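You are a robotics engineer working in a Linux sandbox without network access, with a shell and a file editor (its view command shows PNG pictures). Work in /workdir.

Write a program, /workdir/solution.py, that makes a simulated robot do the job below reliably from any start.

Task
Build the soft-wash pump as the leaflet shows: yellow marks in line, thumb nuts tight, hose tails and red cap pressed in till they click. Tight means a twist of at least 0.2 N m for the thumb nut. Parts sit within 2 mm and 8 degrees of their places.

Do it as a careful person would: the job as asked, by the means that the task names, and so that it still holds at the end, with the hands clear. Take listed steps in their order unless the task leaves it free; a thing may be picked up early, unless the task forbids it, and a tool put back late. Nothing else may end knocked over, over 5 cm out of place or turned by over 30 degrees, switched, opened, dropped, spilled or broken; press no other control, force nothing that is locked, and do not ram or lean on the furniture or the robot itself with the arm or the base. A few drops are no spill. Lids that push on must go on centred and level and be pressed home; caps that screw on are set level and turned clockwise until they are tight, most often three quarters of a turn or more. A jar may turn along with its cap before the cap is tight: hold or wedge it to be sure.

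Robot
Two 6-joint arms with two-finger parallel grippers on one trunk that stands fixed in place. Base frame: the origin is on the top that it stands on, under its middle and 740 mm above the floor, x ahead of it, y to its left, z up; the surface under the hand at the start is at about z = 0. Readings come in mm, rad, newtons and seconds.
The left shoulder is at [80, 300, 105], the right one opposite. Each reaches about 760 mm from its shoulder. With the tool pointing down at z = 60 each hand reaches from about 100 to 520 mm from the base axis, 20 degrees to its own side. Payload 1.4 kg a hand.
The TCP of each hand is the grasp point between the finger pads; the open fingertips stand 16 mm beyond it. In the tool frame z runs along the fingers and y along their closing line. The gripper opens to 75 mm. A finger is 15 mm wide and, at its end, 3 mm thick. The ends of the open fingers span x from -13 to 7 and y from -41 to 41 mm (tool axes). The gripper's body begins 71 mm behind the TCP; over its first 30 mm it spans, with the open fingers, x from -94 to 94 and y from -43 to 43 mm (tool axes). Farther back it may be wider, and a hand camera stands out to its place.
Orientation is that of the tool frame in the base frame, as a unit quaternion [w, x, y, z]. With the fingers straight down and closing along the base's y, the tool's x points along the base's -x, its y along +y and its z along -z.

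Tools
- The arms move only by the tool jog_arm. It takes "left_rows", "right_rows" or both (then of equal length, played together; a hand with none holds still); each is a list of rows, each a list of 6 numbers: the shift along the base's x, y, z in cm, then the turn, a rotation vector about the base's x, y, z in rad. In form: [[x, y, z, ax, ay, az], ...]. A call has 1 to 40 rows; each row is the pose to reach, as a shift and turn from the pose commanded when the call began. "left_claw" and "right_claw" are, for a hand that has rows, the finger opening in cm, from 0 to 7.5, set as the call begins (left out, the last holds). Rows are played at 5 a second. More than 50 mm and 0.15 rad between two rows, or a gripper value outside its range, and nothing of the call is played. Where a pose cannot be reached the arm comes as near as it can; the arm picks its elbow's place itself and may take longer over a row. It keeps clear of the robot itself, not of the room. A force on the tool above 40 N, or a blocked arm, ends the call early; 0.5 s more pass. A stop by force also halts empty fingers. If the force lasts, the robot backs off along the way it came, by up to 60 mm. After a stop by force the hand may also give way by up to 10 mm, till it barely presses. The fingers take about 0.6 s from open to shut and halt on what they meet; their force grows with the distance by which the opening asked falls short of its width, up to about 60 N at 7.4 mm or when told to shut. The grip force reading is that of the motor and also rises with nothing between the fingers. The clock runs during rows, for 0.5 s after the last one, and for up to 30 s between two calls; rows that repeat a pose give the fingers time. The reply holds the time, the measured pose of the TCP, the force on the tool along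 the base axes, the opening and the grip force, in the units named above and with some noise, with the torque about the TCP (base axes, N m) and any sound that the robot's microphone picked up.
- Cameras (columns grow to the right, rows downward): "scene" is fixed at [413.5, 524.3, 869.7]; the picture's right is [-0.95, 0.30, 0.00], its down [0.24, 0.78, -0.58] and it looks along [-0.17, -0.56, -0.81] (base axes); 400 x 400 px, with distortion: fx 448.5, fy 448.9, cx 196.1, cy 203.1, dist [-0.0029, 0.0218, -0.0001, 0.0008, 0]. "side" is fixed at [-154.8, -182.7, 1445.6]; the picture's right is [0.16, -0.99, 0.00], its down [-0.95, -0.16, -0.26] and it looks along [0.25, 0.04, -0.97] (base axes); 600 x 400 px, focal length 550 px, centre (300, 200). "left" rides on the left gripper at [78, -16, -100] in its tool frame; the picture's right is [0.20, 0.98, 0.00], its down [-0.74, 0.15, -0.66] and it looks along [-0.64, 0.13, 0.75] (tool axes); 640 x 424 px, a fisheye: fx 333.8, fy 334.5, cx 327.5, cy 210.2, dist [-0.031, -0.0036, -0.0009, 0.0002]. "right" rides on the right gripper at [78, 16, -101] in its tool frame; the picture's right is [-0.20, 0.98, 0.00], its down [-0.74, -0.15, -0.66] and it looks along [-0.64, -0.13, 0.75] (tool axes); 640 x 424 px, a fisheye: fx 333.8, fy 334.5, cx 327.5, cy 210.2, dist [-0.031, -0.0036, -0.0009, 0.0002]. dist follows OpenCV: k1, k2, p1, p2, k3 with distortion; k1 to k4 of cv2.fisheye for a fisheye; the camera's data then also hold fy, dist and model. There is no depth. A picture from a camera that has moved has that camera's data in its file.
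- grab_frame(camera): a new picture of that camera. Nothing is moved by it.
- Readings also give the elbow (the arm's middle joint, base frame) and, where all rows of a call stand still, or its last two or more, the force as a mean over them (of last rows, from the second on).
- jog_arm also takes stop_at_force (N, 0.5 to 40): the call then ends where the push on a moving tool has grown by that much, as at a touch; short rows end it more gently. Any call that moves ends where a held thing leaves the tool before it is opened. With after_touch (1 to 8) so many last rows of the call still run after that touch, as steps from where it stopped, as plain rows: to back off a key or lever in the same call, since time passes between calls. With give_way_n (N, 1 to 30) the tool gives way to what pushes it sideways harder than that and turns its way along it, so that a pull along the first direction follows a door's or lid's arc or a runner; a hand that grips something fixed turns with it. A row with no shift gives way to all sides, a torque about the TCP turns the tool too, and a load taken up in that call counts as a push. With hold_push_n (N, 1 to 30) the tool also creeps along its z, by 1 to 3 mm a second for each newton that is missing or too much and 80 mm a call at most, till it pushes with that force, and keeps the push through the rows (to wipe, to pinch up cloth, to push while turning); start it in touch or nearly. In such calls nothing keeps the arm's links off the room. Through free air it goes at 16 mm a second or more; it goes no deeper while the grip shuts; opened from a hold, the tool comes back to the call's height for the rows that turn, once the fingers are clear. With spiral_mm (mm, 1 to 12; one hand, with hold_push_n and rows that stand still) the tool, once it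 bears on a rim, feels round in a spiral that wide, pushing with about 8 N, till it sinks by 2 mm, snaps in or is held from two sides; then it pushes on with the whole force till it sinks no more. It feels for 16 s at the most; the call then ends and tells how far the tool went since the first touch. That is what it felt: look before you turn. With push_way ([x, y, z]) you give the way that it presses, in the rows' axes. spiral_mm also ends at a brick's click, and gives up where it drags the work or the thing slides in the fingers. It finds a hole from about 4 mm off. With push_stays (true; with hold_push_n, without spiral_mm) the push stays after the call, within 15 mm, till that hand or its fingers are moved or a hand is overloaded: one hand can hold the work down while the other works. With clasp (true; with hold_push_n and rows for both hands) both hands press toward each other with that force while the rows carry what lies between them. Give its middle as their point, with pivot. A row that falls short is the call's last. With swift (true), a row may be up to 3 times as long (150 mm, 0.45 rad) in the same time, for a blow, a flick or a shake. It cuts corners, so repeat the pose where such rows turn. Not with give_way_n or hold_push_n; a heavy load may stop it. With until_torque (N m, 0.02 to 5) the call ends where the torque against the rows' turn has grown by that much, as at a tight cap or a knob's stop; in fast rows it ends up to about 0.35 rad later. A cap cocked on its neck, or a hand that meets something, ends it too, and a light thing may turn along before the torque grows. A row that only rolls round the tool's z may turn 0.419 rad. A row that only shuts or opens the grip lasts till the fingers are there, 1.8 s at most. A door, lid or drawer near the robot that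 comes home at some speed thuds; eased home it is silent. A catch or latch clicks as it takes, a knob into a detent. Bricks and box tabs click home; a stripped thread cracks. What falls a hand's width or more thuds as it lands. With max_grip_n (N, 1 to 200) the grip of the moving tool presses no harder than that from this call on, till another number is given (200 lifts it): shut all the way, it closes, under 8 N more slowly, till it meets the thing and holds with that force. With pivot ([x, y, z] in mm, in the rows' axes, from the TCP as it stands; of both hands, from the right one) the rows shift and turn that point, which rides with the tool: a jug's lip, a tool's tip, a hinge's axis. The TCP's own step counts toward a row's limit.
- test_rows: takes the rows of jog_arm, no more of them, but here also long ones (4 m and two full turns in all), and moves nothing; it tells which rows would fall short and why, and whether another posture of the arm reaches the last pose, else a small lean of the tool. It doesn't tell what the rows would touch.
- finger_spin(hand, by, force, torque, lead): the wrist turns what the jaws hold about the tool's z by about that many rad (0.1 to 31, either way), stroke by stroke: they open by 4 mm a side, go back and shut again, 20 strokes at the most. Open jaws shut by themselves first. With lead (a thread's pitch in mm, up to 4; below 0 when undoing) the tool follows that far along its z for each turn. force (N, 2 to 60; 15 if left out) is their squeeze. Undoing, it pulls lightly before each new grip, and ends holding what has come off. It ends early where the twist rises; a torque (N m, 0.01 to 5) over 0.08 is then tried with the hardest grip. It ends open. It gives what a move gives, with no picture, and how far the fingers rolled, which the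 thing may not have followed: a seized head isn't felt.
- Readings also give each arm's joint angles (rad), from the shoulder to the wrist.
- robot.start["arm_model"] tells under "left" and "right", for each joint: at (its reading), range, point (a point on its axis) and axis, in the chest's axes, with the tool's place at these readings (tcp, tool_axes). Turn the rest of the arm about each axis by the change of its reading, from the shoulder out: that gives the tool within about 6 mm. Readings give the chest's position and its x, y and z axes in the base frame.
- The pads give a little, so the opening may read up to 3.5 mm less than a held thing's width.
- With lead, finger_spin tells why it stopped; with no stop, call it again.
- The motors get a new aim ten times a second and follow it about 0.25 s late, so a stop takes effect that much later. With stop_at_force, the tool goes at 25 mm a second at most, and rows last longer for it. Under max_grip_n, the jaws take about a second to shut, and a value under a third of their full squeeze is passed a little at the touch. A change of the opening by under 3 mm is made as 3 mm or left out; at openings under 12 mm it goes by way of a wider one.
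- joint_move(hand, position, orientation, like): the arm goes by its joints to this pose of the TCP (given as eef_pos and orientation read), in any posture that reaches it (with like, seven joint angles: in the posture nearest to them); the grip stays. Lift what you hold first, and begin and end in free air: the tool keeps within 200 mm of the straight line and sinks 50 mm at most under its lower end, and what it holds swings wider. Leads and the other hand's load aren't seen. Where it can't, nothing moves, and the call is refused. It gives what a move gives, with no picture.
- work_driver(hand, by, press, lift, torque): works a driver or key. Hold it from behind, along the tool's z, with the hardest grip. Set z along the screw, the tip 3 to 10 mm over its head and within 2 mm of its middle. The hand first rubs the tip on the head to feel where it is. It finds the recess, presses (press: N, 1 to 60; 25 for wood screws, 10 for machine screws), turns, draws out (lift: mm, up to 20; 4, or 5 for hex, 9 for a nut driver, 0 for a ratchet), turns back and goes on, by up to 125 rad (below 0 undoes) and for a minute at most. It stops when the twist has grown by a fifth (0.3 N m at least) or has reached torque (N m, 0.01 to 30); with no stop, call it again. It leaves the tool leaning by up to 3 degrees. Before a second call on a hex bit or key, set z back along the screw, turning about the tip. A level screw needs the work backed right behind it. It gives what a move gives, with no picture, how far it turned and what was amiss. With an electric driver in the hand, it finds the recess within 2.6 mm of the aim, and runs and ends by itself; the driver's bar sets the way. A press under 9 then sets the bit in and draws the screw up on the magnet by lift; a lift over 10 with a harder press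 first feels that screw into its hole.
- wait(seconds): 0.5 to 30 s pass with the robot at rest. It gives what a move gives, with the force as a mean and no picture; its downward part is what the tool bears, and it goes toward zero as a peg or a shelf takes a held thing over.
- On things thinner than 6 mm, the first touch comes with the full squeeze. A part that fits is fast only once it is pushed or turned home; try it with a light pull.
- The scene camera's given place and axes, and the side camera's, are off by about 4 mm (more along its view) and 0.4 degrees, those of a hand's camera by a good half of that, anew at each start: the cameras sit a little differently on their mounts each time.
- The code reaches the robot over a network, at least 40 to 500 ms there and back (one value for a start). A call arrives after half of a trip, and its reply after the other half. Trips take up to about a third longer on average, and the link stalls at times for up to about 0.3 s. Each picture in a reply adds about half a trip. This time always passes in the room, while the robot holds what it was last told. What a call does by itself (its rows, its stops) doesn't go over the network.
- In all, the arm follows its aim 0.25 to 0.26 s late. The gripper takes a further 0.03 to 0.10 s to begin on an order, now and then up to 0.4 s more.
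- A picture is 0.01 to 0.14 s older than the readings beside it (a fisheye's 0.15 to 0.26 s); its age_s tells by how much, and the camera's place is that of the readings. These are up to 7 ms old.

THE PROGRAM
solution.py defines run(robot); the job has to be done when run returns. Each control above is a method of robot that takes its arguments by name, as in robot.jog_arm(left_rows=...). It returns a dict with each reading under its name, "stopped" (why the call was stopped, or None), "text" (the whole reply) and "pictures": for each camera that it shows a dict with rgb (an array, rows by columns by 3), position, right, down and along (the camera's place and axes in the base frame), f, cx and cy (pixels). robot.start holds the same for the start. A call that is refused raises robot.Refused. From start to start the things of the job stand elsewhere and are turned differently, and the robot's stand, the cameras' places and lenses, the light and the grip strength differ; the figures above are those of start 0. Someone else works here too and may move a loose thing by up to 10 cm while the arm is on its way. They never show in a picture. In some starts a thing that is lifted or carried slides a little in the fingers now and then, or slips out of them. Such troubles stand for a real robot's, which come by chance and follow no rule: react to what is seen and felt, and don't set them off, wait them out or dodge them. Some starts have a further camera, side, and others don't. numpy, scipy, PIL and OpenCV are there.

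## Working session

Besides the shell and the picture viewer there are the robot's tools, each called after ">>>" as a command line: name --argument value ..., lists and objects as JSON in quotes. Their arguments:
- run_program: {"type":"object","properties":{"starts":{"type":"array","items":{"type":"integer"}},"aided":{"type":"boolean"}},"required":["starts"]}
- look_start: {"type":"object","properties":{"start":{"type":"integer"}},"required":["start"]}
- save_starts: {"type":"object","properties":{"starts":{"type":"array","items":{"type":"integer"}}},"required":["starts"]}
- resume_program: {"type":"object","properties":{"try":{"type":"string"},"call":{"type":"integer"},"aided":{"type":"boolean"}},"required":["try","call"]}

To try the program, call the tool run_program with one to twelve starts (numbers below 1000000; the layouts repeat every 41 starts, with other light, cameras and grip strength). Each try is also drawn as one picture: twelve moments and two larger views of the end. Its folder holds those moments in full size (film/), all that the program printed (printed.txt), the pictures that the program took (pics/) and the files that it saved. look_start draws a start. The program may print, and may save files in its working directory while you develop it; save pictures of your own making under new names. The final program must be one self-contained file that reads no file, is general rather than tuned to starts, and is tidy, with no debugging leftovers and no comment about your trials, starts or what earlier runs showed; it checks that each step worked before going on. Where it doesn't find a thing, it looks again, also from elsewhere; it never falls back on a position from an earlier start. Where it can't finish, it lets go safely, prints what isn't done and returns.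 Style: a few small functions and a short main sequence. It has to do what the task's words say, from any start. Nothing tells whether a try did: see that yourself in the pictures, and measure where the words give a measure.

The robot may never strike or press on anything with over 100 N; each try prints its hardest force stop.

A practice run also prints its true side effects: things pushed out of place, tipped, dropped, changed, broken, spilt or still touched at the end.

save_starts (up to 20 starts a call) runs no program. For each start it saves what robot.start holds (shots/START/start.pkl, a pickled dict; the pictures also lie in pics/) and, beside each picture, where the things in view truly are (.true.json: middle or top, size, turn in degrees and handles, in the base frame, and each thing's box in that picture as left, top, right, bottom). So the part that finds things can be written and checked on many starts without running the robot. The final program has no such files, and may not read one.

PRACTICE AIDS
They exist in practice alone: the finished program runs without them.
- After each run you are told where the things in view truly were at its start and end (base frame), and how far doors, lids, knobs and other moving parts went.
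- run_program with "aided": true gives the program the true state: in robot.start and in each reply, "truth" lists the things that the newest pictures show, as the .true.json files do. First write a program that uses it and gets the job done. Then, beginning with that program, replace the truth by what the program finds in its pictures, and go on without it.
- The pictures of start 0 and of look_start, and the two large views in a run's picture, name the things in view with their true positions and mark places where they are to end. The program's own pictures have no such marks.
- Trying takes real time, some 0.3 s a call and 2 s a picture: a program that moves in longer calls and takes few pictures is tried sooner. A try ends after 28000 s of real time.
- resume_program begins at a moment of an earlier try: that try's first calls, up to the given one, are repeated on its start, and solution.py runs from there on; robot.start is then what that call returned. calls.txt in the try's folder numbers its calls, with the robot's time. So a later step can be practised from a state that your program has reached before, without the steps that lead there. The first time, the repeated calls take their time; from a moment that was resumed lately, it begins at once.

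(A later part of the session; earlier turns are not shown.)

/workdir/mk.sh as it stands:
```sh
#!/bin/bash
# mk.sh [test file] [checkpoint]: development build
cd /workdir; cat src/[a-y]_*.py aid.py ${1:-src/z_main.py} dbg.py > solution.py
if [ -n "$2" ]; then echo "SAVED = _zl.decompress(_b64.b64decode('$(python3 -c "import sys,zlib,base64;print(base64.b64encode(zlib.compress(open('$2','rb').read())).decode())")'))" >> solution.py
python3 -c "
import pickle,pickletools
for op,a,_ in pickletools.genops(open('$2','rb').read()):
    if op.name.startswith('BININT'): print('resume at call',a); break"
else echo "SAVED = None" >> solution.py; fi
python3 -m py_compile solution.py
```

```bash
cd /workdir && ./mk.sh && tail -3 solution.py | cut -c1-100 && cat aid.py dbg.py | cut -c1-200
```

```text
    _pk.dump(({k: v for k, v in robot.start.items() if k != 'truth'}, LOG, MOVES), open('log.pkl', '
TRIES = 8
SAVED = None


NAME={'cam bearing':'bearing','diaphragm piston':'piston','inlet valve':'inlet','outlet valve':'outlet','thumb nut':'nut','hose tail':'tail','drive housing':'housing','diaphragm plate':'diaphragm','va
def thing_of(t):
    k = NAME.get(t['name']) or ('cap' if 'cap' in t['name'] else None)
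    if k is None: return None
    yaw = t['yaw'] + (90 if k in PLATES else 180 if k == 'nut' else 0)
    th = Thing(k, SHAPES[k].resting(np.radians(t['tilt']), np.radians(yaw), np.array(t['centre']) * (1, 1, 0)))
    th.frame[2, 3] += t['centre'][2] - th.middle[2] if abs(t['centre'][2] - th.middle[2]) > 2.5 else 0
    return th


import pickle as _pk, traceback as _tb, io as _io, os as _os, base64 as _b64, zlib as _zl
np.set_printoptions(suppress=True, linewidth=200, precision=1)
LOG, MOVES, DEG, NOTES = [], [], np.array([1, 1, 1, 57.3, 57.3, 57.3]), []
_shot = Arm.shot
def _s(self):
    s = _shot(self)
    s.n = len(LOG)
    LOG.append(dict(h=self.name, angles=s.angles, gap=self.gap, frame=s.frame, errors=self.errors.copy(), t=self.reply['time_s'], masked=np.packbits(s.masked), draw=[], text=[], truth=TRUTH[0]))
    return s
Arm.shot = _s
CALLS = [0]
def note(shot, *items, draw=()):
    def f(x):
        if isinstance(x, Fit): return 'sh %.2f/%d' % (x.share, x.count)
        if isinstance(x, float): return '%.2f' % x
        return str(x)
    text = ' '.join(map(f, items))
    NOTES.append('c%d ' % CALLS[0] + ('#%d ' % shot.n if shot is not None else '') + text)
    if shot is not None:
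        LOG[shot.n]['text'].append(text); LOG[shot.n]['others'] = getattr(shot, 'others', None)
        for bodies, frame, others in draw:
            view = shot.close_up() if len(bodies) == 1 and bodies[0][0] is not SHAPES['motor'] else shot
            LOG[shot.n]['draw'].append(view.outline([(s, frame @ a) for s, a in bodies], others)[1].astype(np.float32))
            LOG[shot.n].setdefault('fits', []).append(([(next(k for k in SHAPES if SHAPES[k] is s), a) for s, a in bodies], frame))
class _Proxy:
    def __init__(s, r): s.r = r; s.start = r.start; s.Refused = r.Refused
    def __getattr__(s, name):
        fn = getattr(s.r, name)
        def call(**o):
            rep = fn(**o); CALLS[0] += 1
            if 'truth' in rep: TRUTH[0] = rep['truth']
            if name in ('grab_frame', 'test_rows'): return rep
            for l in rep['text'].split('\n'):
                if l and not (l.startswith(('left_', 'right_', 'time_s', 'chest', 'head pan')) or 'joints allow' in l): note(None, '  !', l[:300])
            return rep
        return call
TRUTH = [None]
_play = Arm.play
def _p(self, path, **o):
    a0, q0 = self.aim, self.angles
    r = _play(self, path, **o)
    MOVES.append(dict(c=CALLS[0], h=self.name, aim0=a0, q0=q0, path=np.array(path), q=self.angles, o=o, force=self.force, moment=self.reply[self.name + '_moment'], gap=self.gap))
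    return r
Arm.play = _p
class _P(_pk.Pickler):
    def persistent_id(s, o):
        if isinstance(o, _Proxy): return 'robot'
        if isinstance(o, type) and globals().get(o.__name__) is o and o.__module__ == Arm.__module__: return 'class ' + o.__name__
        if isinstance(o, Shape):
            for k in SHAPES:
                if SHAPES[k] is o: return 'shape ' + k
        if isinstance(o, Shot): return 'none'
        if isinstance(o, dict) and 'pictures' in o: return 'reply'
def checkpoint(scene, name):
    b = _io.BytesIO(); _P(b).dump((CALLS[0], scene)); open('cp_%s.pkl' % name, 'wb').write(b.getvalue()); note(None, 'CHECKPOINT', name)
def restore(robot, data):
    class U(_pk.Unpickler):
        def persistent_load(s, i): return robot if i == 'robot' else robot.start if i == 'reply' else None if i == 'none' else globals()[i[6:]] if i[0] == 'c' else SHAPES[i[6:]]
    CALLS[0], scene = U(_io.BytesIO(data)).load()
    scene.vain = []
    return scene
_run = run
def run(robot):
    try:
        _run(_Proxy(robot))
    except Exception:
        note(None, _tb.format_exc()); print(_tb.format_exc()[-600:])
    open('notes.txt', 'w').write('\n'.join(NOTES) + '\n')
    _pk.dump(({k: v for k, v in robot.start.items() if k != 'truth'}, LOG, MOVES), open('log.pkl', 'wb'))
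TRIES = 8
```

>>> run_program --starts '[313,314,315,316,317,318,319,320,321,322,324,325]'

```text
start 313: the program ran to its end; ended at 2905 s after 1227 calls; force stops 0; side effects: none; picture: runs/044_start313/film.png
truly, at the start (base frame, mm): cam bearing middle [392.0, -247.0, 6.0], turned -118.0 degrees; drive housing middle [232.0, 325.0, 10.0], turned 114.0 degrees; diaphragm plate middle [291.0, 484.0, 8.0], turned -92.0 degrees; diaphragm piston middle [342.0, 294.0, 8.0], turned -19.0 degrees; inlet valve middle [390.0, 278.0, 8.0], turned -133.0 degrees; diaphragm piston middle [198.0, -108.0, 8.0], turned 120.0 degrees; inlet valve middle [461.0, -105.0, 8.0], turned -145.0 degrees; diaphragm piston middle [229.0, 124.0, 8.0], turned 170.0 degrees; inlet valve middle [210.0, 47.0, 8.0], turned 160.0 degrees; valve plate middle [432.0, 366.0, 15.0], turned -84.0 degrees; outlet valve middle [145.0, -32.0, 8.0], turned -27.0 degrees; pump cover middle [520.0, 547.0, 22.0], turned -46.0 degrees; thumb nut middle [492.0, 138.0, 13.0], turned 34.0 degrees; thumb nut middle [240.0, -192.0, 13.0], turned 117.0 degrees; thumb nut middle [271.0, -56.0, 13.0], turned 78.0 degrees; hose tail middle [422.0, 104.0, 8.0], turned -158.0 degrees
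truly, at the end (base frame, mm): cam bearing middle [355.0, 185.0, 108.0], turned -65.0 degrees; drive housing middle [354.0, 186.0, 112.0], turned 29.0 degrees; diaphragm plate middle [354.0, 186.0, 130.0], turned 149.0 degrees; diaphragm piston middle [329.0, 187.0, 127.0], turned -39.0 degrees; inlet valve middle [329.0, 187.0, 148.0], turned -135.0 degrees; diaphragm piston middle [367.0, 207.0, 127.0], turned -153.0 degrees; diaphragm piston middle [366.0, 164.0, 127.0], turned 177.0 degrees; inlet valve middle [366.0, 164.0, 148.0], turned -170.0 degrees; valve plate middle [354.0, 186.0, 141.0], turned -91.0 degrees; outlet valve middle [354.0, 186.0, 158.0], turned 34.0 degrees; pump cover middle [354.0, 186.0, 168.0], turned -91.0 degrees; thumb nut middle [398.0, 184.0, 180.0], turned 49.0 degrees; thumb nut middle [333.0, 148.0, 180.0], turned 173.0 degrees; thumb nut middle [334.0, 223.0, 180.0], turned 72.0 degrees; hose tail middle [372.0, 153.0, 186.0], turned -39.0 degrees; hose tail middle [374.0, 217.0, 186.0], turned 118.0 degrees
Trying again: the housing is not where it was
The pump is built.

start 314: the program ran to its end; ended at 3118 s after 1268 calls; force stops 0; side effects: none; picture: runs/044_start314/film.png
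truly, at the start (base frame, mm): cam bearing middle [469.0, 43.0, 6.0], turned -28.0 degrees; drive housing middle [148.0, 96.0, 10.0], turned 67.0 degrees; diaphragm plate middle [339.0, 309.0, 8.0], turned 54.0 degrees; diaphragm piston middle [235.0, -8.0, 8.0], turned 81.0 degrees; inlet valve middle [243.0, -203.0, 8.0], turned -57.0 degrees; diaphragm piston middle [463.0, -178.0, 8.0], turned 70.0 degrees; inlet valve middle [128.0, -194.0, 8.0], turned -9.0 degrees; diaphragm piston middle [341.0, 82.0, 8.0], turned 112.0 degrees; inlet valve middle [510.0, -287.0, 8.0], turned -144.0 degrees; valve plate middle [436.0, 135.0, 15.0], turned -92.0 degrees; outlet valve middle [152.0, -125.0, 8.0], turned 141.0 degrees; pump cover middle [506.0, 284.0, 22.0], turned 178.0 degrees; thumb nut middle [463.0, -116.0, 13.0], turned -50.0 degrees; thumb nut middle [238.0, -333.0, 13.0], turned 132.0 degrees; thumb nut middle [197.0, -61.0, 13.0], turned 34.0 degrees; hose tail middle [480.0, -24.0, 8.0], turned -47.0 degrees
truly, at the end (base frame, mm): cam bearing middle [355.0, -15.0, 108.0], turned -43.0 degrees; drive housing middle [355.0, -15.0, 112.0], turned 149.0 degrees; diaphragm plate middle [354.0, -15.0, 130.0], turned 29.0 degrees; diaphragm piston middle [367.0, 7.0, 127.0], turned 59.0 degrees; inlet valve middle [329.0, -14.0, 148.0], turned -35.0 degrees; inlet valve middle [367.0, 7.0, 148.0], turned 2.0 degrees; diaphragm piston middle [366.0, -36.0, 127.0], turned 118.0 degrees; inlet valve middle [366.0, -36.0, 148.0], turned -55.0 degrees; valve plate middle [354.0, -15.0, 141.0], turned -91.0 degrees; outlet valve middle [354.0, -14.0, 158.0], turned 173.0 degrees; pump cover middle [354.0, -15.0, 168.0], turned -91.0 degrees; thumb nut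 middle [333.0, -52.0, 180.0], turned 166.0 degrees; thumb nut middle [334.0, 23.0, 180.0], turned 179.0 degrees; thumb nut middle [398.0, -16.0, 180.0], turned -143.0 degrees; hose tail middle [374.0, 17.0, 186.0], turned 122.0 degrees; hose tail middle [372.0, -47.0, 186.0], turned -120.0 degrees
Trying again: the tail did not go in
The pump is built.

start 315: the program ran to its end; ended at 3021 s after 1117 calls; force stops 0; side effects: none; picture: runs/044_start315/film.png
truly, at the start (base frame, mm): cam bearing middle [469.0, 32.0, 6.0], turned 112.0 degrees; drive housing middle [144.0, 147.0, 10.0], turned -155.0 degrees; diaphragm plate middle [246.0, 352.0, 8.0], turned -57.0 degrees; diaphragm piston middle [255.0, 35.0, 8.0], turned 89.0 degrees; inlet valve middle [378.0, -5.0, 8.0], turned -178.0 degrees; diaphragm piston middle [446.0, -27.0, 8.0], turned 137.0 degrees; inlet valve middle [242.0, 70.0, 8.0], turned 79.0 degrees; diaphragm piston middle [469.0, -108.0, 8.0], turned -94.0 degrees; inlet valve middle [206.0, 35.0, 8.0], turned -158.0 degrees; valve plate middle [431.0, 243.0, 15.0], turned -103.0 degrees; outlet valve middle [156.0, -105.0, 8.0], turned -3.0 degrees; pump cover middle [479.0, 446.0, 22.0], turned 102.0 degrees; thumb nut middle [500.0, -174.0, 13.0], turned -115.0 degrees; thumb nut middle [377.0, -329.0, 13.0], turned -152.0 degrees; thumb nut middle [469.0, 124.0, 13.0], turned 67.0 degrees; hose tail middle [485.0, -56.0, 8.0], turned -91.0 degrees
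truly, at the end (base frame, mm): drive housing middle [356.0, 86.0, 112.0], turned 149.0 degrees; diaphragm plate middle [355.0, 86.0, 130.0], turned -91.0 degrees; diaphragm piston middle [367.0, 108.0, 127.0], turned 148.0 degrees; diaphragm piston middle [330.0, 87.0, 127.0], turned 123.0 degrees; inlet valve middle [330.0, 87.0, 148.0], turned 121.0 degrees; diaphragm piston middle [366.0, 64.0, 127.0], turned -95.0 degrees; inlet valve middle [367.0, 64.0, 148.0], turned -131.0 degrees; valve plate middle [355.0, 86.0, 141.0], turned -91.0 degrees; outlet valve middle [355.0, 86.0, 158.0], turned 18.0 degrees; pump cover middle [355.0, 86.0, 168.0], turned -91.0 degrees; thumb nut middle [333.0, 48.0, 180.0], turned -169.0 degrees; thumb nut middle [398.0, 84.0, 180.0], turned -165.0 degrees; thumb nut middle [334.0, 123.0, 180.0], turned 133.0 degrees; hose tail middle [373.0, 53.0, 186.0], turned -57.0 degrees; hose tail middle [374.0, 117.0, 186.0], turned 78.0 degrees; pressure cap middle [355.0, 86.0, 194.0], turned -8.0 degrees
The pump is built.

start 316: the program ran to its end; ended at 2679 s after 1110 calls; force stops 0; side effects: none; picture: runs/044_start316/film.png
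truly, at the start (base frame, mm): cam bearing middle [239.0, 368.0, 6.0], turned -107.0 degrees; drive housing middle [277.0, 273.0, 10.0], turned -90.0 degrees; diaphragm plate middle [281.0, 519.0, 8.0], turned 9.0 degrees; diaphragm piston middle [287.0, 401.0, 8.0], turned 116.0 degrees; inlet valve middle [357.0, -214.0, 8.0], turned 14.0 degrees; diaphragm piston middle [127.0, 92.0, 8.0], turned 40.0 degrees; inlet valve middle [467.0, -70.0, 8.0], turned 62.0 degrees; diaphragm piston middle [241.0, 112.0, 8.0], turned -158.0 degrees; inlet valve middle [185.0, 121.0, 8.0], turned 13.0 degrees; valve plate middle [420.0, 326.0, 15.0], turned -78.0 degrees; outlet valve middle [211.0, -41.0, 8.0], turned -57.0 degrees; pump cover middle [506.0, 472.0, 22.0], turned -13.0 degrees; thumb nut middle [156.0, -133.0, 13.0], turned 28.0 degrees; thumb nut middle [220.0, 32.0, 13.0], turned -53.0 degrees; thumb nut middle [469.0, -116.0, 13.0], turned 86.0 degrees; hose tail middle [235.0, -266.0, 8.0], turned -104.0 degrees
truly, at the end (base frame, mm): cam bearing middle [355.0, 135.0, 108.0], turned 128.0 degrees; drive housing middle [354.0, 136.0, 112.0], turned -91.0 degrees; diaphragm plate middle [354.0, 136.0, 130.0], turned -91.0 degrees; diaphragm piston middle [329.0, 137.0, 127.0], turned 63.0 degrees; inlet valve middle [329.0, 137.0, 148.0], turned 19.0 degrees; diaphragm piston middle [367.0, 158.0, 127.0], turned 68.0 degrees; inlet valve middle [367.0, 158.0, 148.0], turned 132.0 degrees; diaphragm piston middle [366.0, 114.0, 127.0], turned -151.0 degrees; inlet valve middle [366.0, 114.0, 148.0], turned 15.0 degrees; valve plate middle [354.0, 136.0, 141.0], turned -91.0 degrees; outlet valve middle [354.0, 136.0, 158.0], turned -20.0 degrees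; pump cover middle [355.0, 136.0, 168.0], turned -91.0 degrees; thumb nut middle [333.0, 98.0, 180.0], turned -128.0 degrees; thumb nut middle [398.0, 134.0, 180.0], turned 30.0 degrees; thumb nut middle [334.0, 173.0, 180.0], turned -169.0 degrees; hose tail middle [374.0, 167.0, 186.0], turned 69.0 degrees
Trying again: the inlet was missed
Trying again: the right arm found no free way
The pump is built.

start 317: the program ran to its end; ended at 2731 s after 1137 calls; force stops 0; side effects: none; picture: runs/044_start317/film.png
truly, at the start (base frame, mm): cam bearing middle [214.0, -186.0, 6.0], turned -61.0 degrees; drive housing middle [208.0, 382.0, 10.0], turned -80.0 degrees; diaphragm plate middle [270.0, 527.0, 8.0], turned 174.0 degrees; diaphragm piston middle [518.0, -215.0, 8.0], turned -90.0 degrees; inlet valve middle [293.0, 268.0, 8.0], turned 106.0 degrees; diaphragm piston middle [183.0, 73.0, 8.0], turned -132.0 degrees; inlet valve middle [487.0, 15.0, 8.0], turned 58.0 degrees; diaphragm piston middle [490.0, -138.0, 8.0], turned 67.0 degrees; inlet valve middle [269.0, 96.0, 8.0], turned -168.0 degrees; valve plate middle [376.0, 341.0, 15.0], turned -3.0 degrees; outlet valve middle [503.0, 156.0, 8.0], turned -108.0 degrees; pump cover middle [542.0, 513.0, 22.0], turned 62.0 degrees; thumb nut middle [328.0, 104.0, 13.0], turned 129.0 degrees; thumb nut middle [197.0, -30.0, 13.0], turned -32.0 degrees; thumb nut middle [466.0, 99.0, 13.0], turned 22.0 degrees; hose tail middle [444.0, 232.0, 8.0], turned 35.0 degrees
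truly, at the end (base frame, mm): cam bearing middle [355.0, 185.0, 108.0], turned -52.0 degrees; drive housing middle [355.0, 186.0, 112.0], turned 149.0 degrees; diaphragm plate middle [356.0, 186.0, 130.0], turned 149.0 degrees; diaphragm piston middle [330.0, 187.0, 127.0], turned -60.0 degrees; diaphragm piston middle [368.0, 208.0, 127.0], turned -65.0 degrees; inlet valve middle [366.0, 164.0, 148.0], turned 49.0 degrees; diaphragm piston middle [367.0, 164.0, 127.0], turned 77.0 degrees; inlet valve middle [329.0, 186.0, 148.0], turned -139.0 degrees; valve plate middle [355.0, 186.0, 141.0], turned 29.0 degrees; outlet valve middle [354.0, 186.0, 158.0], turned -57.0 degrees; pump cover middle [355.0, 185.0, 168.0], turned -91.0 degrees; thumb nut middle [334.0, 223.0, 180.0], turned 85.0 degrees; thumb nut middle [333.0, 148.0, 180.0], turned 170.0 degrees; thumb nut middle [398.0, 184.0, 180.0], turned 54.0 degrees; hose tail middle [374.0, 217.0, 186.0], turned 95.0 degrees; hose tail middle [373.0, 153.0, 186.0], turned -117.0 degrees
The pump is built.

start 318: the program ran to its end; ended at 2971 s after 1251 calls; force stops 0; side effects: none; picture: runs/044_start318/film.png
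truly, at the start (base frame, mm): cam bearing middle [189.0, -42.0, 6.0], turned -164.0 degrees; drive housing middle [166.0, 135.0, 10.0], turned 118.0 degrees; diaphragm plate middle [230.0, 315.0, 8.0], turned -23.0 degrees; diaphragm piston middle [485.0, 52.0, 8.0], turned 5.0 degrees; inlet valve middle [268.0, 117.0, 8.0], turned -90.0 degrees; diaphragm piston middle [241.0, -268.0, 8.0], turned -171.0 degrees; inlet valve middle [486.0, -259.0, 8.0], turned 77.0 degrees; diaphragm piston middle [265.0, -118.0, 8.0], turned -50.0 degrees; inlet valve middle [117.0, -88.0, 8.0], turned 52.0 degrees; valve plate middle [395.0, 182.0, 15.0], turned -9.0 degrees; outlet valve middle [330.0, -102.0, 8.0], turned -171.0 degrees; pump cover middle [434.0, 332.0, 22.0], turned -115.0 degrees; thumb nut middle [237.0, -366.0, 13.0], turned -167.0 degrees; thumb nut middle [407.0, -359.0, 11.0], turned -92.0 degrees; thumb nut middle [465.0, -89.0, 13.0], turned 170.0 degrees; hose tail middle [363.0, -406.0, 8.0], turned -4.0 degrees
truly, at the end (base frame, mm): cam bearing middle [355.0, -15.0, 108.0], turned -168.0 degrees; drive housing middle [355.0, -14.0, 112.0], turned 29.0 degrees; diaphragm plate middle [355.0, -14.0, 130.0], turned -91.0 degrees; diaphragm piston middle [330.0, -13.0, 127.0], turned 6.0 degrees; diaphragm piston middle [368.0, 8.0, 127.0], turned -110.0 degrees; inlet valve middle [330.0, -13.0, 148.0], turned 104.0 degrees; diaphragm piston middle [367.0, -36.0, 127.0], turned -39.0 degrees; inlet valve middle [368.0, 8.0, 148.0], turned 25.0 degrees; valve plate middle [355.0, -14.0, 141.0], turned -91.0 degrees; outlet valve middle [355.0, -14.0, 158.0], turned 177.0 degrees; pump cover middle [355.0, -14.0, 168.0], turned -91.0 degrees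; thumb nut middle [334.0, 23.0, 180.0], turned 173.0 degrees; thumb nut middle [398.0, -16.0, 180.0], turned -9.0 degrees; thumb nut middle [333.0, -52.0, 180.0], turned 103.0 degrees; hose tail middle [374.0, 17.0, 186.0], turned 67.0 degrees; hose tail middle [373.0, -47.0, 186.0], turned -116.0 degrees
Trying again: the cover is not where it was
Trying again: the cover is not where it was
Trying again: the nut lies otherwise than was thought
The pump is built.

start 319: the program ran to its end; ended at 2950 s after 1226 calls; force stops 0; side effects: none; picture: runs/044_start319/film.png
truly, at the start (base frame, mm): cam bearing middle [245.0, -372.0, 6.0], turned 37.0 degrees; drive housing middle [153.0, -88.0, 10.0], turned 95.0 degrees; diaphragm plate middle [194.0, 327.0, 8.0], turned 177.0 degrees; diaphragm piston middle [142.0, -217.0, 8.0], turned 59.0 degrees; inlet valve middle [77.0, 49.0, 8.0], turned 159.0 degrees; diaphragm piston middle [382.0, 162.0, 8.0], turned 10.0 degrees; inlet valve middle [231.0, -315.0, 8.0], turned 33.0 degrees; diaphragm piston middle [489.0, -278.0, 8.0], turned 139.0 degrees; inlet valve middle [53.0, -75.0, 8.0], turned 23.0 degrees; valve plate middle [291.0, 190.0, 15.0], turned -172.0 degrees; outlet valve middle [433.0, 143.0, 8.0], turned -15.0 degrees; pump cover middle [398.0, 393.0, 22.0], turned -10.0 degrees; thumb nut middle [360.0, -53.0, 13.0], turned 75.0 degrees; thumb nut middle [2.0, -127.0, 13.0], turned -89.0 degrees; thumb nut middle [420.0, -92.0, 13.0], turned 81.0 degrees; hose tail middle [276.0, -299.0, 8.0], turned -70.0 degrees
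truly, at the end (base frame, mm): drive housing middle [305.0, 36.0, 112.0], turned 29.0 degrees; diaphragm plate middle [305.0, 36.0, 130.0], turned 149.0 degrees; diaphragm piston middle [280.0, 37.0, 127.0], turned -96.0 degrees; inlet valve middle [280.0, 37.0, 148.0], turned -95.0 degrees; diaphragm piston middle [318.0, 58.0, 127.0], turned 36.0 degrees; inlet valve middle [318.0, 58.0, 148.0], turned 132.0 degrees; diaphragm piston middle [317.0, 14.0, 127.0], turned -128.0 degrees; inlet valve middle [317.0, 14.0, 148.0], turned 0.0 degrees; valve plate middle [305.0, 36.0, 141.0], turned 149.0 degrees; outlet valve middle [305.0, 36.0, 158.0], turned -42.0 degrees; pump cover middle [305.0, 36.0, 168.0], turned -91.0 degrees; thumb nut middle [348.0, 34.0, 180.0], turned -6.0 degrees; thumb nut middle [283.0, -2.0, 180.0], turned 119.0 degrees; thumb nut middle [284.0, 73.0, 180.0], turned 136.0 degrees; hose tail middle [322.0, 3.0, 186.0], turned -103.0 degrees; hose tail middle [324.0, 67.0, 186.0], turned 51.0 degrees
Trying again: the piston was missed
Trying again: the piston lies otherwise than was thought
Trying again: the piston lies otherwise than was thought
The pump is built.

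start 320: the program ran to its end; ended at 2753 s after 1144 calls; force stops 0; side effects: none; picture: runs/044_start320/film.png
truly, at the start (base frame, mm): cam bearing middle [492.0, -21.0, 6.0], turned -89.0 degrees; drive housing middle [180.0, 151.0, 10.0], turned -77.0 degrees; diaphragm plate middle [257.0, 358.0, 8.0], turned -123.0 degrees; diaphragm piston middle [252.0, -39.0, 8.0], turned -65.0 degrees; inlet valve middle [438.0, -13.0, 8.0], turned -162.0 degrees; diaphragm piston middle [461.0, 118.0, 8.0], turned -65.0 degrees; inlet valve middle [246.0, -196.0, 8.0], turned -21.0 degrees; diaphragm piston middle [268.0, -272.0, 8.0], turned 162.0 degrees; inlet valve middle [323.0, -263.0, 8.0], turned -32.0 degrees; valve plate middle [428.0, 304.0, 15.0], turned -20.0 degrees; outlet valve middle [487.0, -89.0, 8.0], turned -68.0 degrees; pump cover middle [410.0, 494.0, 22.0], turned 77.0 degrees; thumb nut middle [547.0, -247.0, 13.0], turned -1.0 degrees; thumb nut middle [474.0, 182.0, 13.0], turned 179.0 degrees; thumb nut middle [159.0, -77.0, 13.0], turned 13.0 degrees; hose tail middle [221.0, -83.0, 8.0], turned 4.0 degrees
truly, at the end (base frame, mm): cam bearing middle [355.0, 85.0, 108.0], turned -53.0 degrees; drive housing middle [355.0, 86.0, 112.0], turned -91.0 degrees; diaphragm plate middle [355.0, 86.0, 130.0], turned 149.0 degrees; diaphragm piston middle [368.0, 108.0, 127.0], turned -65.0 degrees; inlet valve middle [367.0, 64.0, 148.0], turned -98.0 degrees; diaphragm piston middle [330.0, 87.0, 127.0], turned -35.0 degrees; inlet valve middle [368.0, 108.0, 148.0], turned -43.0 degrees; diaphragm piston middle [366.0, 64.0, 127.0], turned -167.0 degrees; inlet valve middle [330.0, 87.0, 148.0], turned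 -13.0 degrees; valve plate middle [355.0, 86.0, 141.0], turned -91.0 degrees; outlet valve middle [355.0, 86.0, 158.0], turned -111.0 degrees; pump cover middle [355.0, 85.0, 168.0], turned -91.0 degrees; thumb nut middle [398.0, 84.0, 180.0], turned -130.0 degrees; thumb nut middle [334.0, 123.0, 180.0], turned 101.0 degrees; thumb nut middle [333.0, 48.0, 180.0], turned -141.0 degrees; hose tail middle [373.0, 53.0, 186.0], turned -78.0 degrees
Trying again: the inlet was missed
Trying again: the outlet is not where it was
The pump is built.

start 321: the program ran to its end; ended at 3190 s after 1321 calls; force stops 0; side effects: none; picture: runs/044_start321/film.png
truly, at the start (base frame, mm): cam bearing middle [236.0, 162.0, 6.0], turned -162.0 degrees; drive housing middle [236.0, 265.0, 10.0], turned -83.0 degrees; diaphragm plate middle [318.0, 398.0, 8.0], turned 88.0 degrees; diaphragm piston middle [205.0, -108.0, 8.0], turned 168.0 degrees; inlet valve middle [479.0, -7.0, 8.0], turned 115.0 degrees; diaphragm piston middle [525.0, -170.0, 8.0], turned -155.0 degrees; inlet valve middle [248.0, -131.0, 8.0], turned -99.0 degrees; diaphragm piston middle [253.0, -204.0, 8.0], turned -25.0 degrees; inlet valve middle [146.0, -58.0, 8.0], turned -111.0 degrees; valve plate middle [407.0, 234.0, 15.0], turned -85.0 degrees; outlet valve middle [257.0, -41.0, 8.0], turned -141.0 degrees; pump cover middle [565.0, 435.0, 22.0], turned 118.0 degrees; thumb nut middle [474.0, -108.0, 13.0], turned 7.0 degrees; thumb nut middle [435.0, 140.0, 13.0], turned -107.0 degrees; thumb nut middle [459.0, 88.0, 13.0], turned -164.0 degrees; hose tail middle [496.0, 132.0, 8.0], turned -139.0 degrees
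truly, at the end (base frame, mm): cam bearing middle [356.0, 86.0, 108.0], turned -169.0 degrees; drive housing middle [355.0, 86.0, 112.0], turned -90.0 degrees; diaphragm plate middle [356.0, 86.0, 130.0], turned 30.0 degrees; diaphragm piston middle [368.0, 109.0, 127.0], turned -154.0 degrees; inlet valve middle [367.0, 65.0, 148.0], turned 76.0 degrees; diaphragm piston middle [331.0, 87.0, 127.0], turned -137.0 degrees; inlet valve middle [330.0, 87.0, 148.0], turned -56.0 degrees; valve plate middle [355.0, 86.0, 141.0], turned -90.0 degrees; pump cover middle [355.0, 86.0, 168.0], turned -90.0 degrees; thumb nut middle [399.0, 86.0, 180.0], turned -129.0 degrees; thumb nut middle [334.0, 123.0, 180.0], turned 94.0 degrees; thumb nut middle [334.0, 48.0, 180.0], turned 131.0 degrees; hose tail middle [374.0, 118.0, 186.0], turned 116.0 degrees; hose tail middle [374.0, 54.0, 186.0], turned -59.0 degrees; pressure cap middle [355.0, 86.0, 194.0], turned 1.0 degrees
Trying again: the tail did not go in
The pump is built.

start 322: the program ran to its end; ended at 3454 s after 1249 calls; force stops 0; side effects: none; picture: runs/044_start322/film.png
truly, at the start (base frame, mm): cam bearing middle [225.0, -12.0, 6.0], turned -66.0 degrees; drive housing middle [177.0, 128.0, 10.0], turned 7.0 degrees; diaphragm plate middle [326.0, 492.0, 8.0], turned 84.0 degrees; diaphragm piston middle [218.0, -116.0, 8.0], turned 23.0 degrees; inlet valve middle [170.0, 250.0, 8.0], turned -168.0 degrees; diaphragm piston middle [345.0, -241.0, 8.0], turned -76.0 degrees; inlet valve middle [268.0, 174.0, 8.0], turned 60.0 degrees; diaphragm piston middle [479.0, 45.0, 8.0], turned 120.0 degrees; inlet valve middle [466.0, -247.0, 8.0], turned -154.0 degrees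; valve plate middle [312.0, 296.0, 15.0], turned -99.0 degrees; outlet valve middle [122.0, -42.0, 8.0], turned 120.0 degrees; pump cover middle [478.0, 508.0, 22.0], turned -128.0 degrees; thumb nut middle [547.0, -142.0, 13.0], turned 127.0 degrees; thumb nut middle [122.0, -184.0, 13.0], turned -61.0 degrees; thumb nut middle [461.0, -19.0, 13.0], turned -128.0 degrees; hose tail middle [256.0, -197.0, 8.0], turned -90.0 degrees
truly, at the end (base frame, mm): cam bearing middle [355.0, 135.0, 108.0], turned -66.0 degrees; drive housing middle [355.0, 136.0, 112.0], turned 29.0 degrees; diaphragm plate middle [354.0, 135.0, 130.0], turned 29.0 degrees; diaphragm piston middle [367.0, 158.0, 127.0], turned 114.0 degrees; inlet valve middle [366.0, 114.0, 148.0], turned -89.0 degrees; inlet valve middle [329.0, 137.0, 148.0], turned 33.0 degrees; diaphragm piston middle [329.0, 137.0, 127.0], turned 100.0 degrees; valve plate middle [354.0, 135.0, 141.0], turned -91.0 degrees; outlet valve middle [354.0, 136.0, 158.0], turned -152.0 degrees; pump cover middle [355.0, 135.0, 168.0], turned -91.0 degrees; thumb nut middle [333.0, 98.0, 180.0], turned 147.0 degrees; thumb nut middle [334.0, 173.0, 180.0], turned 171.0 degrees; thumb nut middle [398.0, 134.0, 180.0], turned 112.0 degrees; hose tail middle [373.0, 102.0, 186.0], turned -106.0 degrees; hose tail middle [374.0, 166.0, 186.0], turned 66.0 degrees; pressure cap middle [355.0, 135.0, 194.0], turned 137.0 degrees
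Trying again: the inlet is not where it was
Trying again: the cap did not go in
The pump is built.

start 324: the program ran to its end; ended at 2920 s after 1257 calls; force stops 0; side effects: none; picture: runs/044_start324/film.png
truly, at the start (base frame, mm): cam bearing middle [154.0, 200.0, 6.0], turned 129.0 degrees; drive housing middle [283.0, 358.0, 10.0], turned -114.0 degrees; diaphragm plate middle [363.0, 511.0, 8.0], turned 113.0 degrees; diaphragm piston middle [459.0, 179.0, 8.0], turned -41.0 degrees; inlet valve middle [300.0, -178.0, 8.0], turned 43.0 degrees; diaphragm piston middle [151.0, 345.0, 8.0], turned -64.0 degrees; inlet valve middle [241.0, 255.0, 8.0], turned -28.0 degrees; diaphragm piston middle [214.0, 8.0, 8.0], turned 13.0 degrees; inlet valve middle [208.0, 54.0, 8.0], turned -22.0 degrees; valve plate middle [443.0, 346.0, 15.0], turned -4.0 degrees; outlet valve middle [245.0, 90.0, 8.0], turned -45.0 degrees; pump cover middle [608.0, 485.0, 22.0], turned 175.0 degrees; thumb nut middle [387.0, -183.0, 13.0], turned -16.0 degrees; thumb nut middle [141.0, -41.0, 13.0], turned -168.0 degrees; thumb nut middle [491.0, -55.0, 13.0], turned -131.0 degrees; hose tail middle [477.0, 225.0, 8.0], turned -27.0 degrees
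truly, at the end (base frame, mm): cam bearing middle [355.0, 185.0, 108.0], turned 70.0 degrees; drive housing middle [355.0, 186.0, 112.0], turned 149.0 degrees; diaphragm plate middle [355.0, 186.0, 130.0], turned 29.0 degrees; diaphragm piston middle [329.0, 187.0, 127.0], turned 30.0 degrees; inlet valve middle [366.0, 164.0, 148.0], turned 73.0 degrees; diaphragm piston middle [367.0, 208.0, 127.0], turned -65.0 degrees; inlet valve middle [367.0, 207.0, 148.0], turned -3.0 degrees; diaphragm piston middle [366.0, 164.0, 127.0], turned 54.0 degrees; inlet valve middle [329.0, 187.0, 148.0], turned 18.0 degrees; valve plate middle [355.0, 186.0, 141.0], turned 29.0 degrees; outlet valve middle [354.0, 186.0, 158.0], turned -15.0 degrees; pump cover middle [355.0, 186.0, 168.0], turned -91.0 degrees; thumb nut middle [398.0, 184.0, 180.0], turned 31.0 degrees; thumb nut middle [333.0, 148.0, 180.0], turned 92.0 degrees; thumb nut middle [334.0, 223.0, 180.0], turned 63.0 degrees; hose tail middle [374.0, 217.0, 186.0], turned 54.0 degrees
Trying again: the tail is not where it was
The pump is built.

start 325: the program ran to its end; ended at 2662 s after 1125 calls; force stops 0; side effects: none; picture: runs/044_start325/film.png
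truly, at the start (base frame, mm): cam bearing middle [157.0, 222.0, 6.0], turned -89.0 degrees; drive housing middle [276.0, 244.0, 10.0], turned -88.0 degrees; diaphragm plate middle [338.0, 465.0, 8.0], turned -99.0 degrees; diaphragm piston middle [474.0, 162.0, 8.0], turned 72.0 degrees; inlet valve middle [497.0, -131.0, 8.0], turned 1.0 degrees; diaphragm piston middle [490.0, -8.0, 8.0], turned -168.0 degrees; inlet valve middle [175.0, 72.0, 8.0], turned 169.0 degrees; diaphragm piston middle [192.0, -14.0, 8.0], turned -105.0 degrees; inlet valve middle [128.0, 62.0, 8.0], turned -56.0 degrees; valve plate middle [410.0, 249.0, 15.0], turned -95.0 degrees; outlet valve middle [206.0, -194.0, 8.0], turned 109.0 degrees; pump cover middle [485.0, 407.0, 22.0], turned 3.0 degrees; thumb nut middle [301.0, -279.0, 13.0], turned -32.0 degrees; thumb nut middle [482.0, -90.0, 13.0], turned -178.0 degrees; thumb nut middle [447.0, 45.0, 13.0], turned -72.0 degrees; hose tail middle [177.0, 120.0, 8.0], turned 20.0 degrees
truly, at the end (base frame, mm): cam bearing middle [355.0, 85.0, 108.0], turned 22.0 degrees; drive housing middle [355.0, 86.0, 112.0], turned -91.0 degrees; diaphragm plate middle [355.0, 86.0, 130.0], turned 149.0 degrees; diaphragm piston middle [368.0, 108.0, 127.0], turned 62.0 degrees; inlet valve middle [368.0, 108.0, 148.0], turned 30.0 degrees; diaphragm piston middle [330.0, 87.0, 127.0], turned 168.0 degrees; inlet valve middle [367.0, 64.0, 148.0], turned -163.0 degrees; diaphragm piston middle [367.0, 64.0, 127.0], turned -73.0 degrees; inlet valve middle [330.0, 87.0, 148.0], turned 6.0 degrees; valve plate middle [355.0, 86.0, 141.0], turned -91.0 degrees; outlet valve middle [355.0, 86.0, 158.0], turned 159.0 degrees; pump cover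 middle [355.0, 86.0, 168.0], turned -91.0 degrees; thumb nut middle [334.0, 123.0, 180.0], turned 162.0 degrees; thumb nut middle [333.0, 48.0, 180.0], turned 101.0 degrees; thumb nut middle [398.0, 84.0, 180.0], turned -13.0 degrees; hose tail middle [373.0, 53.0, 186.0], turned -124.0 degrees
Trying again: the housing is not where it was
The pump is built.
```

View /workdir/runs/044_start322/film.png

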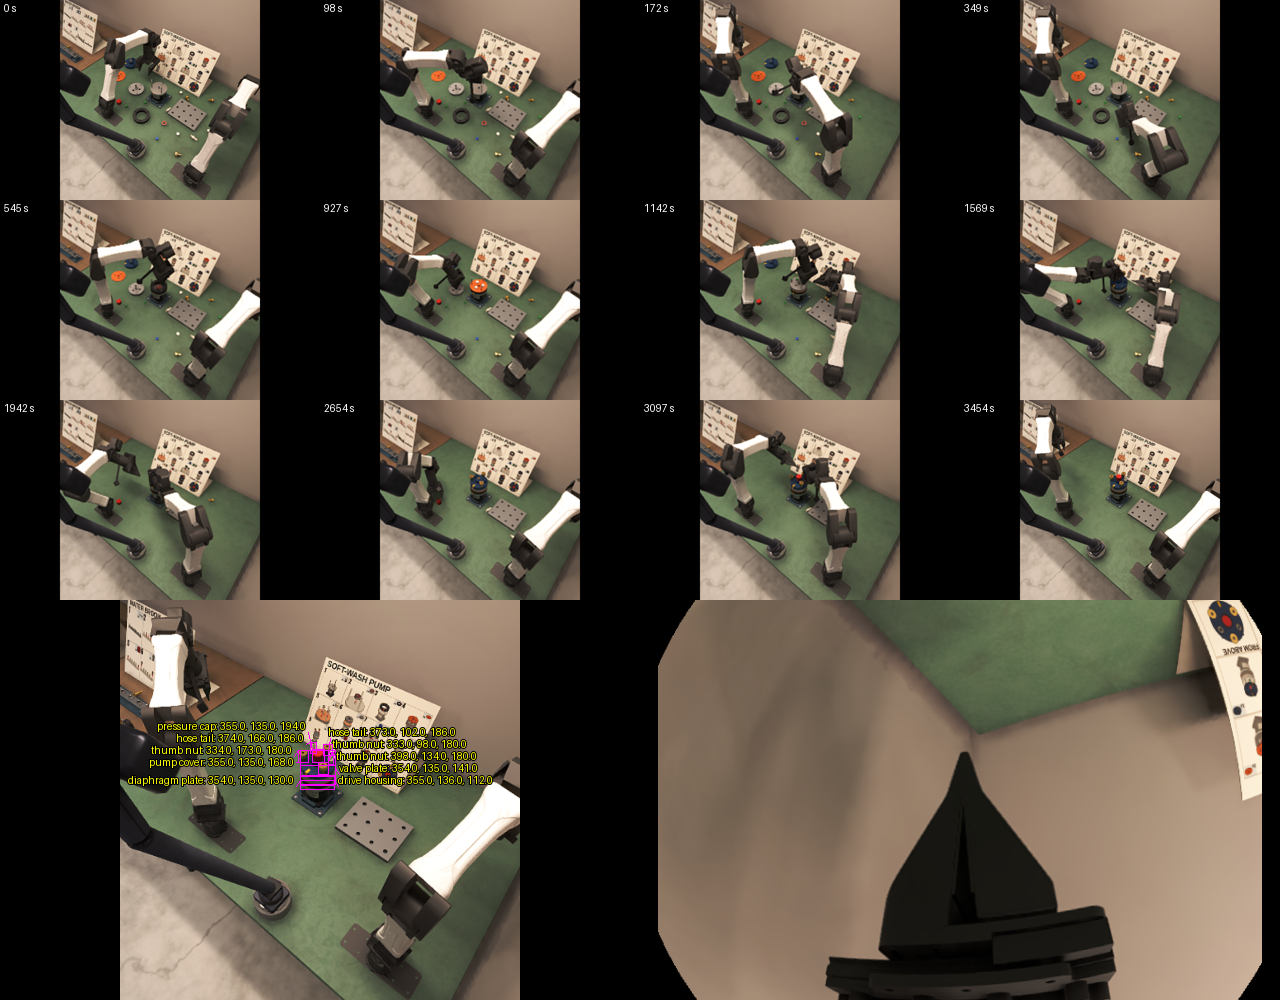

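```bash
cd /workdir && cat tr.sh; ls runs/044_start322 runs/044_start322/film | head -70; ls start0 start0/pics; grep -n -B60 "TROUBLE the cap did not" runs/044_start322/notes.txt | grep -E "OFFSET|peck|TROUBLE|WATCH" | cut -c1-200 | tail -40
```

```text
#!/bin/bash
# tr.sh RUN pattern lines : notes from the last PLAN before the trouble
awk -v p="$2" '/PLAN/{buf=""} {buf=buf"\n"$0} $0~"TROUBLE.*"p{print buf; exit}' runs/$1/notes.txt | grep -v "miss \|stops so\|guesses\|CHECKPOINT\| pump \| part \|best tool" | sed 's/  */ /g' | cut -c1-${4:-130} | head -${3:-50}
runs/044_start322:
calls.txt
cp_0.pkl
cp_1.pkl
cp_10.pkl
cp_11.pkl
cp_12.pkl
cp_13.pkl
cp_14.pkl
cp_15.pkl
cp_16.pkl
cp_17.pkl
cp_18.pkl
cp_2.pkl
cp_3.pkl
cp_4.pkl
cp_5.pkl
cp_6.pkl
cp_7.pkl
cp_8.pkl
cp_9.pkl
cp_hover1.pkl
cp_hover10.pkl
cp_hover11.pkl
cp_hover12.pkl
cp_hover13.pkl
cp_hover14.pkl
cp_hover15.pkl
cp_hover16.pkl
cp_hover17.pkl
cp_hover18.pkl
cp_hover2.pkl
cp_hover3.pkl
cp_hover4.pkl
cp_hover5.pkl
cp_hover6.pkl
cp_hover7.pkl
cp_hover8.pkl
cp_hover9.pkl
film
film.png
log.pkl
notes.txt
pics
printed.txt
solution.py

runs/044_start322/film:
00_0s.png
01_98s.png
02_172s.png
03_349s.png
04_545s.png
05_927s.png
06_1142s.png
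07_1569s.png
08_1942s.png
09_2654s.png
10_3097s.png
11_3454s.png
start0:
pics

start0/pics:
000_left.json
000_left.png
000_right.json
000_right.png
000_scene.json
000_scene.png
000_side.json
000_side.png
681-c937 #209 OFFSET cap [  0.1   1.2 -10.3] [ 0.4  0.1 31.1] step [ 0.   0.  -0.1  0.   0.  -0. ] [1.6 0.9 1.5]
686-c942 #211 OFFSET cap [-1.   0.4  4.9] [-0.   0.1 31.3] step [-0.  0. -0.  0.  0. -0.] [-0.6  0.5 -1.6]
687-c943 peck [-1.6  2.3 -6.8] 2.50 [1.3 1.1 0.6]
692-c946 #213 OFFSET cap [  1.3   0.5 -10.9] [ 0.3 -0.1 31.4] step [ 0.  0. -0.  0.  0. -0.] [ 4.3 -0.2  3.3]
693-c948 WATCH 216 [12.2 12.1 11.3]
698-c954 #215 OFFSET cap [ 0.9 -1.   4.5] [-0.2 -0.1 31.3] step [ 0. -0. -0. -0.  0. -0.] [ 0.8 -0.8 -0.3]
699-c955 peck [-2.5  1.8 -8.1] 2.50 [0.3 0.6 1.1]
704-c958 #217 OFFSET cap [ -2.2   2.2 -11.6] [ 0.9  0.3 31.2] step [-0.  0.  0.  0.  0. -0.] [ 2.2 -0.5  2.8]
709-c963 #219 OFFSET cap [-0.5 -1.4  3.1] [ 0.4 -0.1 31.3] step [ 0.4 -1.7 -1.5  0.4 -0.2  0. ] [ 0.2 -1.1 -0.1]
710-c964 peck [-1.4  1.4 -4.8] 2.50 [-0.6  0.6 -0.2]
715-c967 #221 OFFSET cap [ -1.3   3.  -18.6] [ 2.5 -0.9 31. ] step [-1.2  2.1 -6.3  1.8 -0.6 -0. ] [3.5 0.7 2.1]
716-c969 WATCH 190 [14.3 14.  13.5]
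721-c975 #223 OFFSET cap [-3.   3.8 -9.5] [ 1.7 -1.4 31.4] step [-1.5  1.5 -8.2  0.  -0.3 -0. ] [ 1.  -0.3  0.6]
722-c976 peck [-1.9  2.1 -6.7] 2.50 [-1.1  0.3 -1.1]
727-c979 #225 OFFSET cap [ 3.8  0.2 -7. ] [-0.1 -0.7 31.1] step [ 3.7 -0.2  5.5 -0.2 -0.9  0. ] [ 3.5 -0.1  2.3]
732-c984 #227 OFFSET cap [6.6 0.4 4.8] [-0.7 -1.7 31.4] step [ 1.9  0.6 -5.6 -0.1 -0.8  0. ] [ 1.   0.2 -0.1]
733-c985 peck [-1.4  3.1 -8.2] 2.50 [ 0.1  1.1 -0.1]
738-c988 #229 OFFSET cap [ -6.   0. -11.] [ 0.5 -0.3 31.3] step [-5.  -0.9  0.7  0.1 -0.8 -0. ] [ 1.9 -0.6  1.8]
739:c989 TROUBLE the cap did not go in
```

```bash
cd /workdir && sed -n 640,700p runs/044_start322/notes.txt | sed 's/  */ /g' | cut -c1-170; cat src/k_seats.py; python3 show.py 044_start322 205-212 -n 4 -c 200 -s 1.5 2>&1 | tail -3
```

```text
c886 stroke 18 19 0.07 24.40 [-2.7 0.2 1.2]
c888 stroke 18 19 0.04 24.40 [-3.5 2. 0.3]
c890 stroke 18 19 0.01 24.60 [-2.1 0.5 -3.1]
c892 stroke 18 19 0.08 24.60 [-2.8 1.1 0.6]
c894 stroke 18 19 0.03 24.40 [-2.2 0. -3. ]
c896 ! stopped in row 18 (left hand): the torque grew by the amount asked; the commanded pose is now the measured one
c896 stroke 12 19 0.55 24.60 [1.5 0.1 2.3]
c899 ! stopped in row 8 (left hand): the torque grew by the amount asked; the commanded pose is now the measured one
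c899 stroke 2 19 0.55 24.40 [-1.2 1.3 1.3]
c902 stroke 18 19 0.39 24.60 [-2.6 -2.3 -0.4]
c905 #201 pump [-1.3 -0.7 -0. 0.1 0.1 -1.2] sh 0.80/1043
c905 #201 SEATED nut -0.0/0.86 3.9/0.39 5.1/0.42 10.5/0.40 105
c905 CHECKPOINT 15
c907 cost 2.94 0.31 -0.38
c907 PLAN cap left [147.2 307.8 11.7] None
c912 guesses cap 0 e0.84 f0.98 a906 =1.69; cap 0 e0.75 f0.99 a923 =1.63; cap 90 e0.47 f0.92 a800 =1.17;
c912 #202 INSPECT cap cap [1.8 1.5 0. ] 0.00 0.84 0.98
c912 #202 locate cap [ 1.1 1.3 -3.1 0.2 0.2 0.1] sh 0.66/87
c915 #203 locate cap [-1.1 2.8 -7.5 0.2 1.2 2.1] sh 0.69/176
c916 miss [-0.6 1.4 -5.3 0.3 0.4 0.5] [ 0.8 -1.1 3.9]
c918 #204 locate cap [ 0.1 1. 0.5 1.9 -0.3 -9.4] sh 0.58/261
c919 gentle 0.00
c920 gap 30.70 31.60 56.20 4.98
c922 #205 held [-0.2 1.9 0.1 0.3 -0.1 0.1] sh 0.46/57 sh 0.82/77
c922 best tool 1.40
c925 #206 held [-0.2 0. -0.1 -0. -0.2 -0. ] sh 0.86/77 sh 0.86/77
c925 #206 pump [-0.2 -1.7 1. -0.5 0. -1.2] sh 0.78/433
c925 #206 part [-0.1 0.1 -0.1 0.1 0.2 0. ] sh 0.82/78 sh 0.82/78
c925 #206 OFFSET cap [1. 1.3 5.1] [ 1.3 0.2 31.4] step [-0.1 0. -0. 0.1 0.1 0. ] [ 1.1 0.6 -0.4]
c926 CHECKPOINT hover16
c927 WATCH 225 [11.9 11.8 11.7]
c933 #207 pump [-0.1 -1. 0.9 -0.5 0.1 -1.1] sh 0.81/427
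c933 #208 pump [-0.9 0.6 -0.1 0.2 0.2 -1. ] sh 0.83/1108
c933 #207 part [-0. -0. -0.1 0. 0.2 -0. ] sh 0.84/77 sh 0.82/78
c933 #208 part [ 0.2 -0.2 -0.3 0.1 0. -0. ] sh 0.37/76 sh 0.41/59
c933 #207 OFFSET cap [-2.1 -0.7 5.1] [-0.1 0.2 31.3] step [-0. -0. -0. 0. 0.1 -0. ] [-0.2 0.7 -0.4]
c934 peck [-3.1 3.8 -9.3] 2.50 [-1.4 -0.8 -1.2]
c937 #209 pump [ 0.2 -1.2 1. -0.5 -0. -1.1] sh 0.81/427
c937 #210 pump [-0.9 0.7 -0.1 0.3 0.2 -1. ] sh 0.87/1022
c937 #209 part [ 0. 0.1 -0.2 0.1 0. -0. ] sh 0.96/56 sh 0.96/56
c937 #210 part [ 2.5 1.7 5. -0.1 -0. 0. ] sh 0.23/44 sh 0.40/53
c937 #209 OFFSET cap [ 0.1 1.2 -10.3] [ 0.4 0.1 31.1] step [ 0. 0. -0.1 0. 0. -0. ] [1.6 0.9 1.5]
c942 #211 pump [-0.1 -1.5 0.8 -0.4 0.1 -1. ] sh 0.81/423
c942 #212 pump [-1. 0.7 -0.2 0.2 0.2 -1.1] sh 0.83/1114
c942 #211 part [-0.1 0. -0.1 0. 0.1 -0. ] sh 0.83/78 sh 0.83/78
c942 #212 part [ 1. -0.2 -0.5 0.1 0.1 -0. ] sh 0.33/75 sh 0.28/60
c942 #211 OFFSET cap [-1. 0.4 4.9] [-0. 0.1 31.3] step [-0. 0. -0. 0. 0. -0.] [-0.6 0.5 -1.6]
c943 peck [-1.6 2.3 -6.8] 2.50 [1.3 1.1 0.6]
c946 #213 pump [-0.3 -1.5 1.1 -0.5 0.1 -1.2] sh 0.79/427
c946 #214 pump [-1. 0.6 -0.2 0.2 0.2 -1.1] sh 0.86/1008
c946 #213 part [ 0. 0. -0.1 0.1 0. -0. ] sh 0.95/56 sh 0.95/56
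c946 #214 part [ 1.3 -0.2 -0.2 0. 0.2 0. ] sh 0.22/41 sh 0.31/52
c946 #213 OFFSET cap [ 1.3 0.5 -10.9] [ 0.3 -0.1 31.4] step [ 0. 0. -0. 0. 0. -0.] [ 4.3 -0.2 3.3]
c948 WATCH 216 [12.2 12.1 11.3]
c954 #215 pump [-0.5 -1.3 1. -0.5 0.2 -1.1] sh 0.79/432
c954 #216 pump [-1.1 0.8 0.9 0.3 -0.1 -1. ] sh 0.76/684
c954 #215 part [ 0. -0. -0. -0. 0. -0.] sh 0.82/77 sh 0.81/78
c954 #216 part [-0. -2.7 -3.1 0.1 0. 0. ] sh 0.32/60 sh 0.43/58
c954 #215 OFFSET cap [ 0.9 -1. 4.5] [-0.2 -0.1 31.3] step [ 0. -0. -0. -0. 0. -0.] [ 0.8 -0.8 -0.3]
c955 peck [-2.5 1.8 -8.1] 2.50 [0.3 0.6 1.1]
c958 #217 pump [ 0.1 -1.6 1. -0.5 0. -1.1] sh 0.83/423


# ---------------------------------------------------------------- the leaflet's steps

# A part's place in the motor's axes, how far above it the part meets the hole or pin that guides it,
# and from how far above it the part may slide home by itself.
Seat = namedtuple("Seat", "kind frame lead slide", defaults=(1.0,))
STEPS = [
    Seat("bearing", standing((0, 0, 0)), 12.5, 5),
    Seat("housing", standing((0, 0, 0)), STUD_TOP, 5),
    Seat("diaphragm", standing((0, 0, 20)), STUD_TOP - 20),
    *[Seat("piston", standing(polar(25, (k + 0.5) * THIRD, 17.2)), 6.8) for k in (0, 2, 1)],
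    Seat("plate", standing((0, 0, 24)), STUD_TOP - 24),
    *[Seat("inlet", standing(polar(25, (k + 0.5) * THIRD, 38)), 6) for k in (0, 2, 1)],
    Seat("outlet", standing((0, 0, 48)), 6),
    Seat("cover", standing((0, 0, 44)), STUD_TOP - 44),
    *[Seat("nut", standing(polar(STUD_CIRCLE, k * THIRD, 68)), STUD_TOP - 68, 0) for k in range(3)],
    Seat("cap", standing((0, 0, 80)), 7, 2),
    *[Seat("tail", standing(polar(37, side * THIRD / 2, 63)), 10.3, 3.5) for side in (-1, 1)],
]


def turns_of(kind):
    """The turns about its own axis that leave a part the same."""
    return AROUND[:1] if kind == "cover" else AROUND[::SIDES // 3] if kind in PLATES else AROUND


def release_frames(scene, seat):
    return scene.motor.frame @ shifted(seat.frame, UP * seat.slide) @ turns_of(seat.kind)


def rise_over(seat):
    """How far above where it is let go a part is clear of the pump."""
    return max(seat.lead, STUD_TOP - seat.frame[2, 3]) - seat.slide + 9
```

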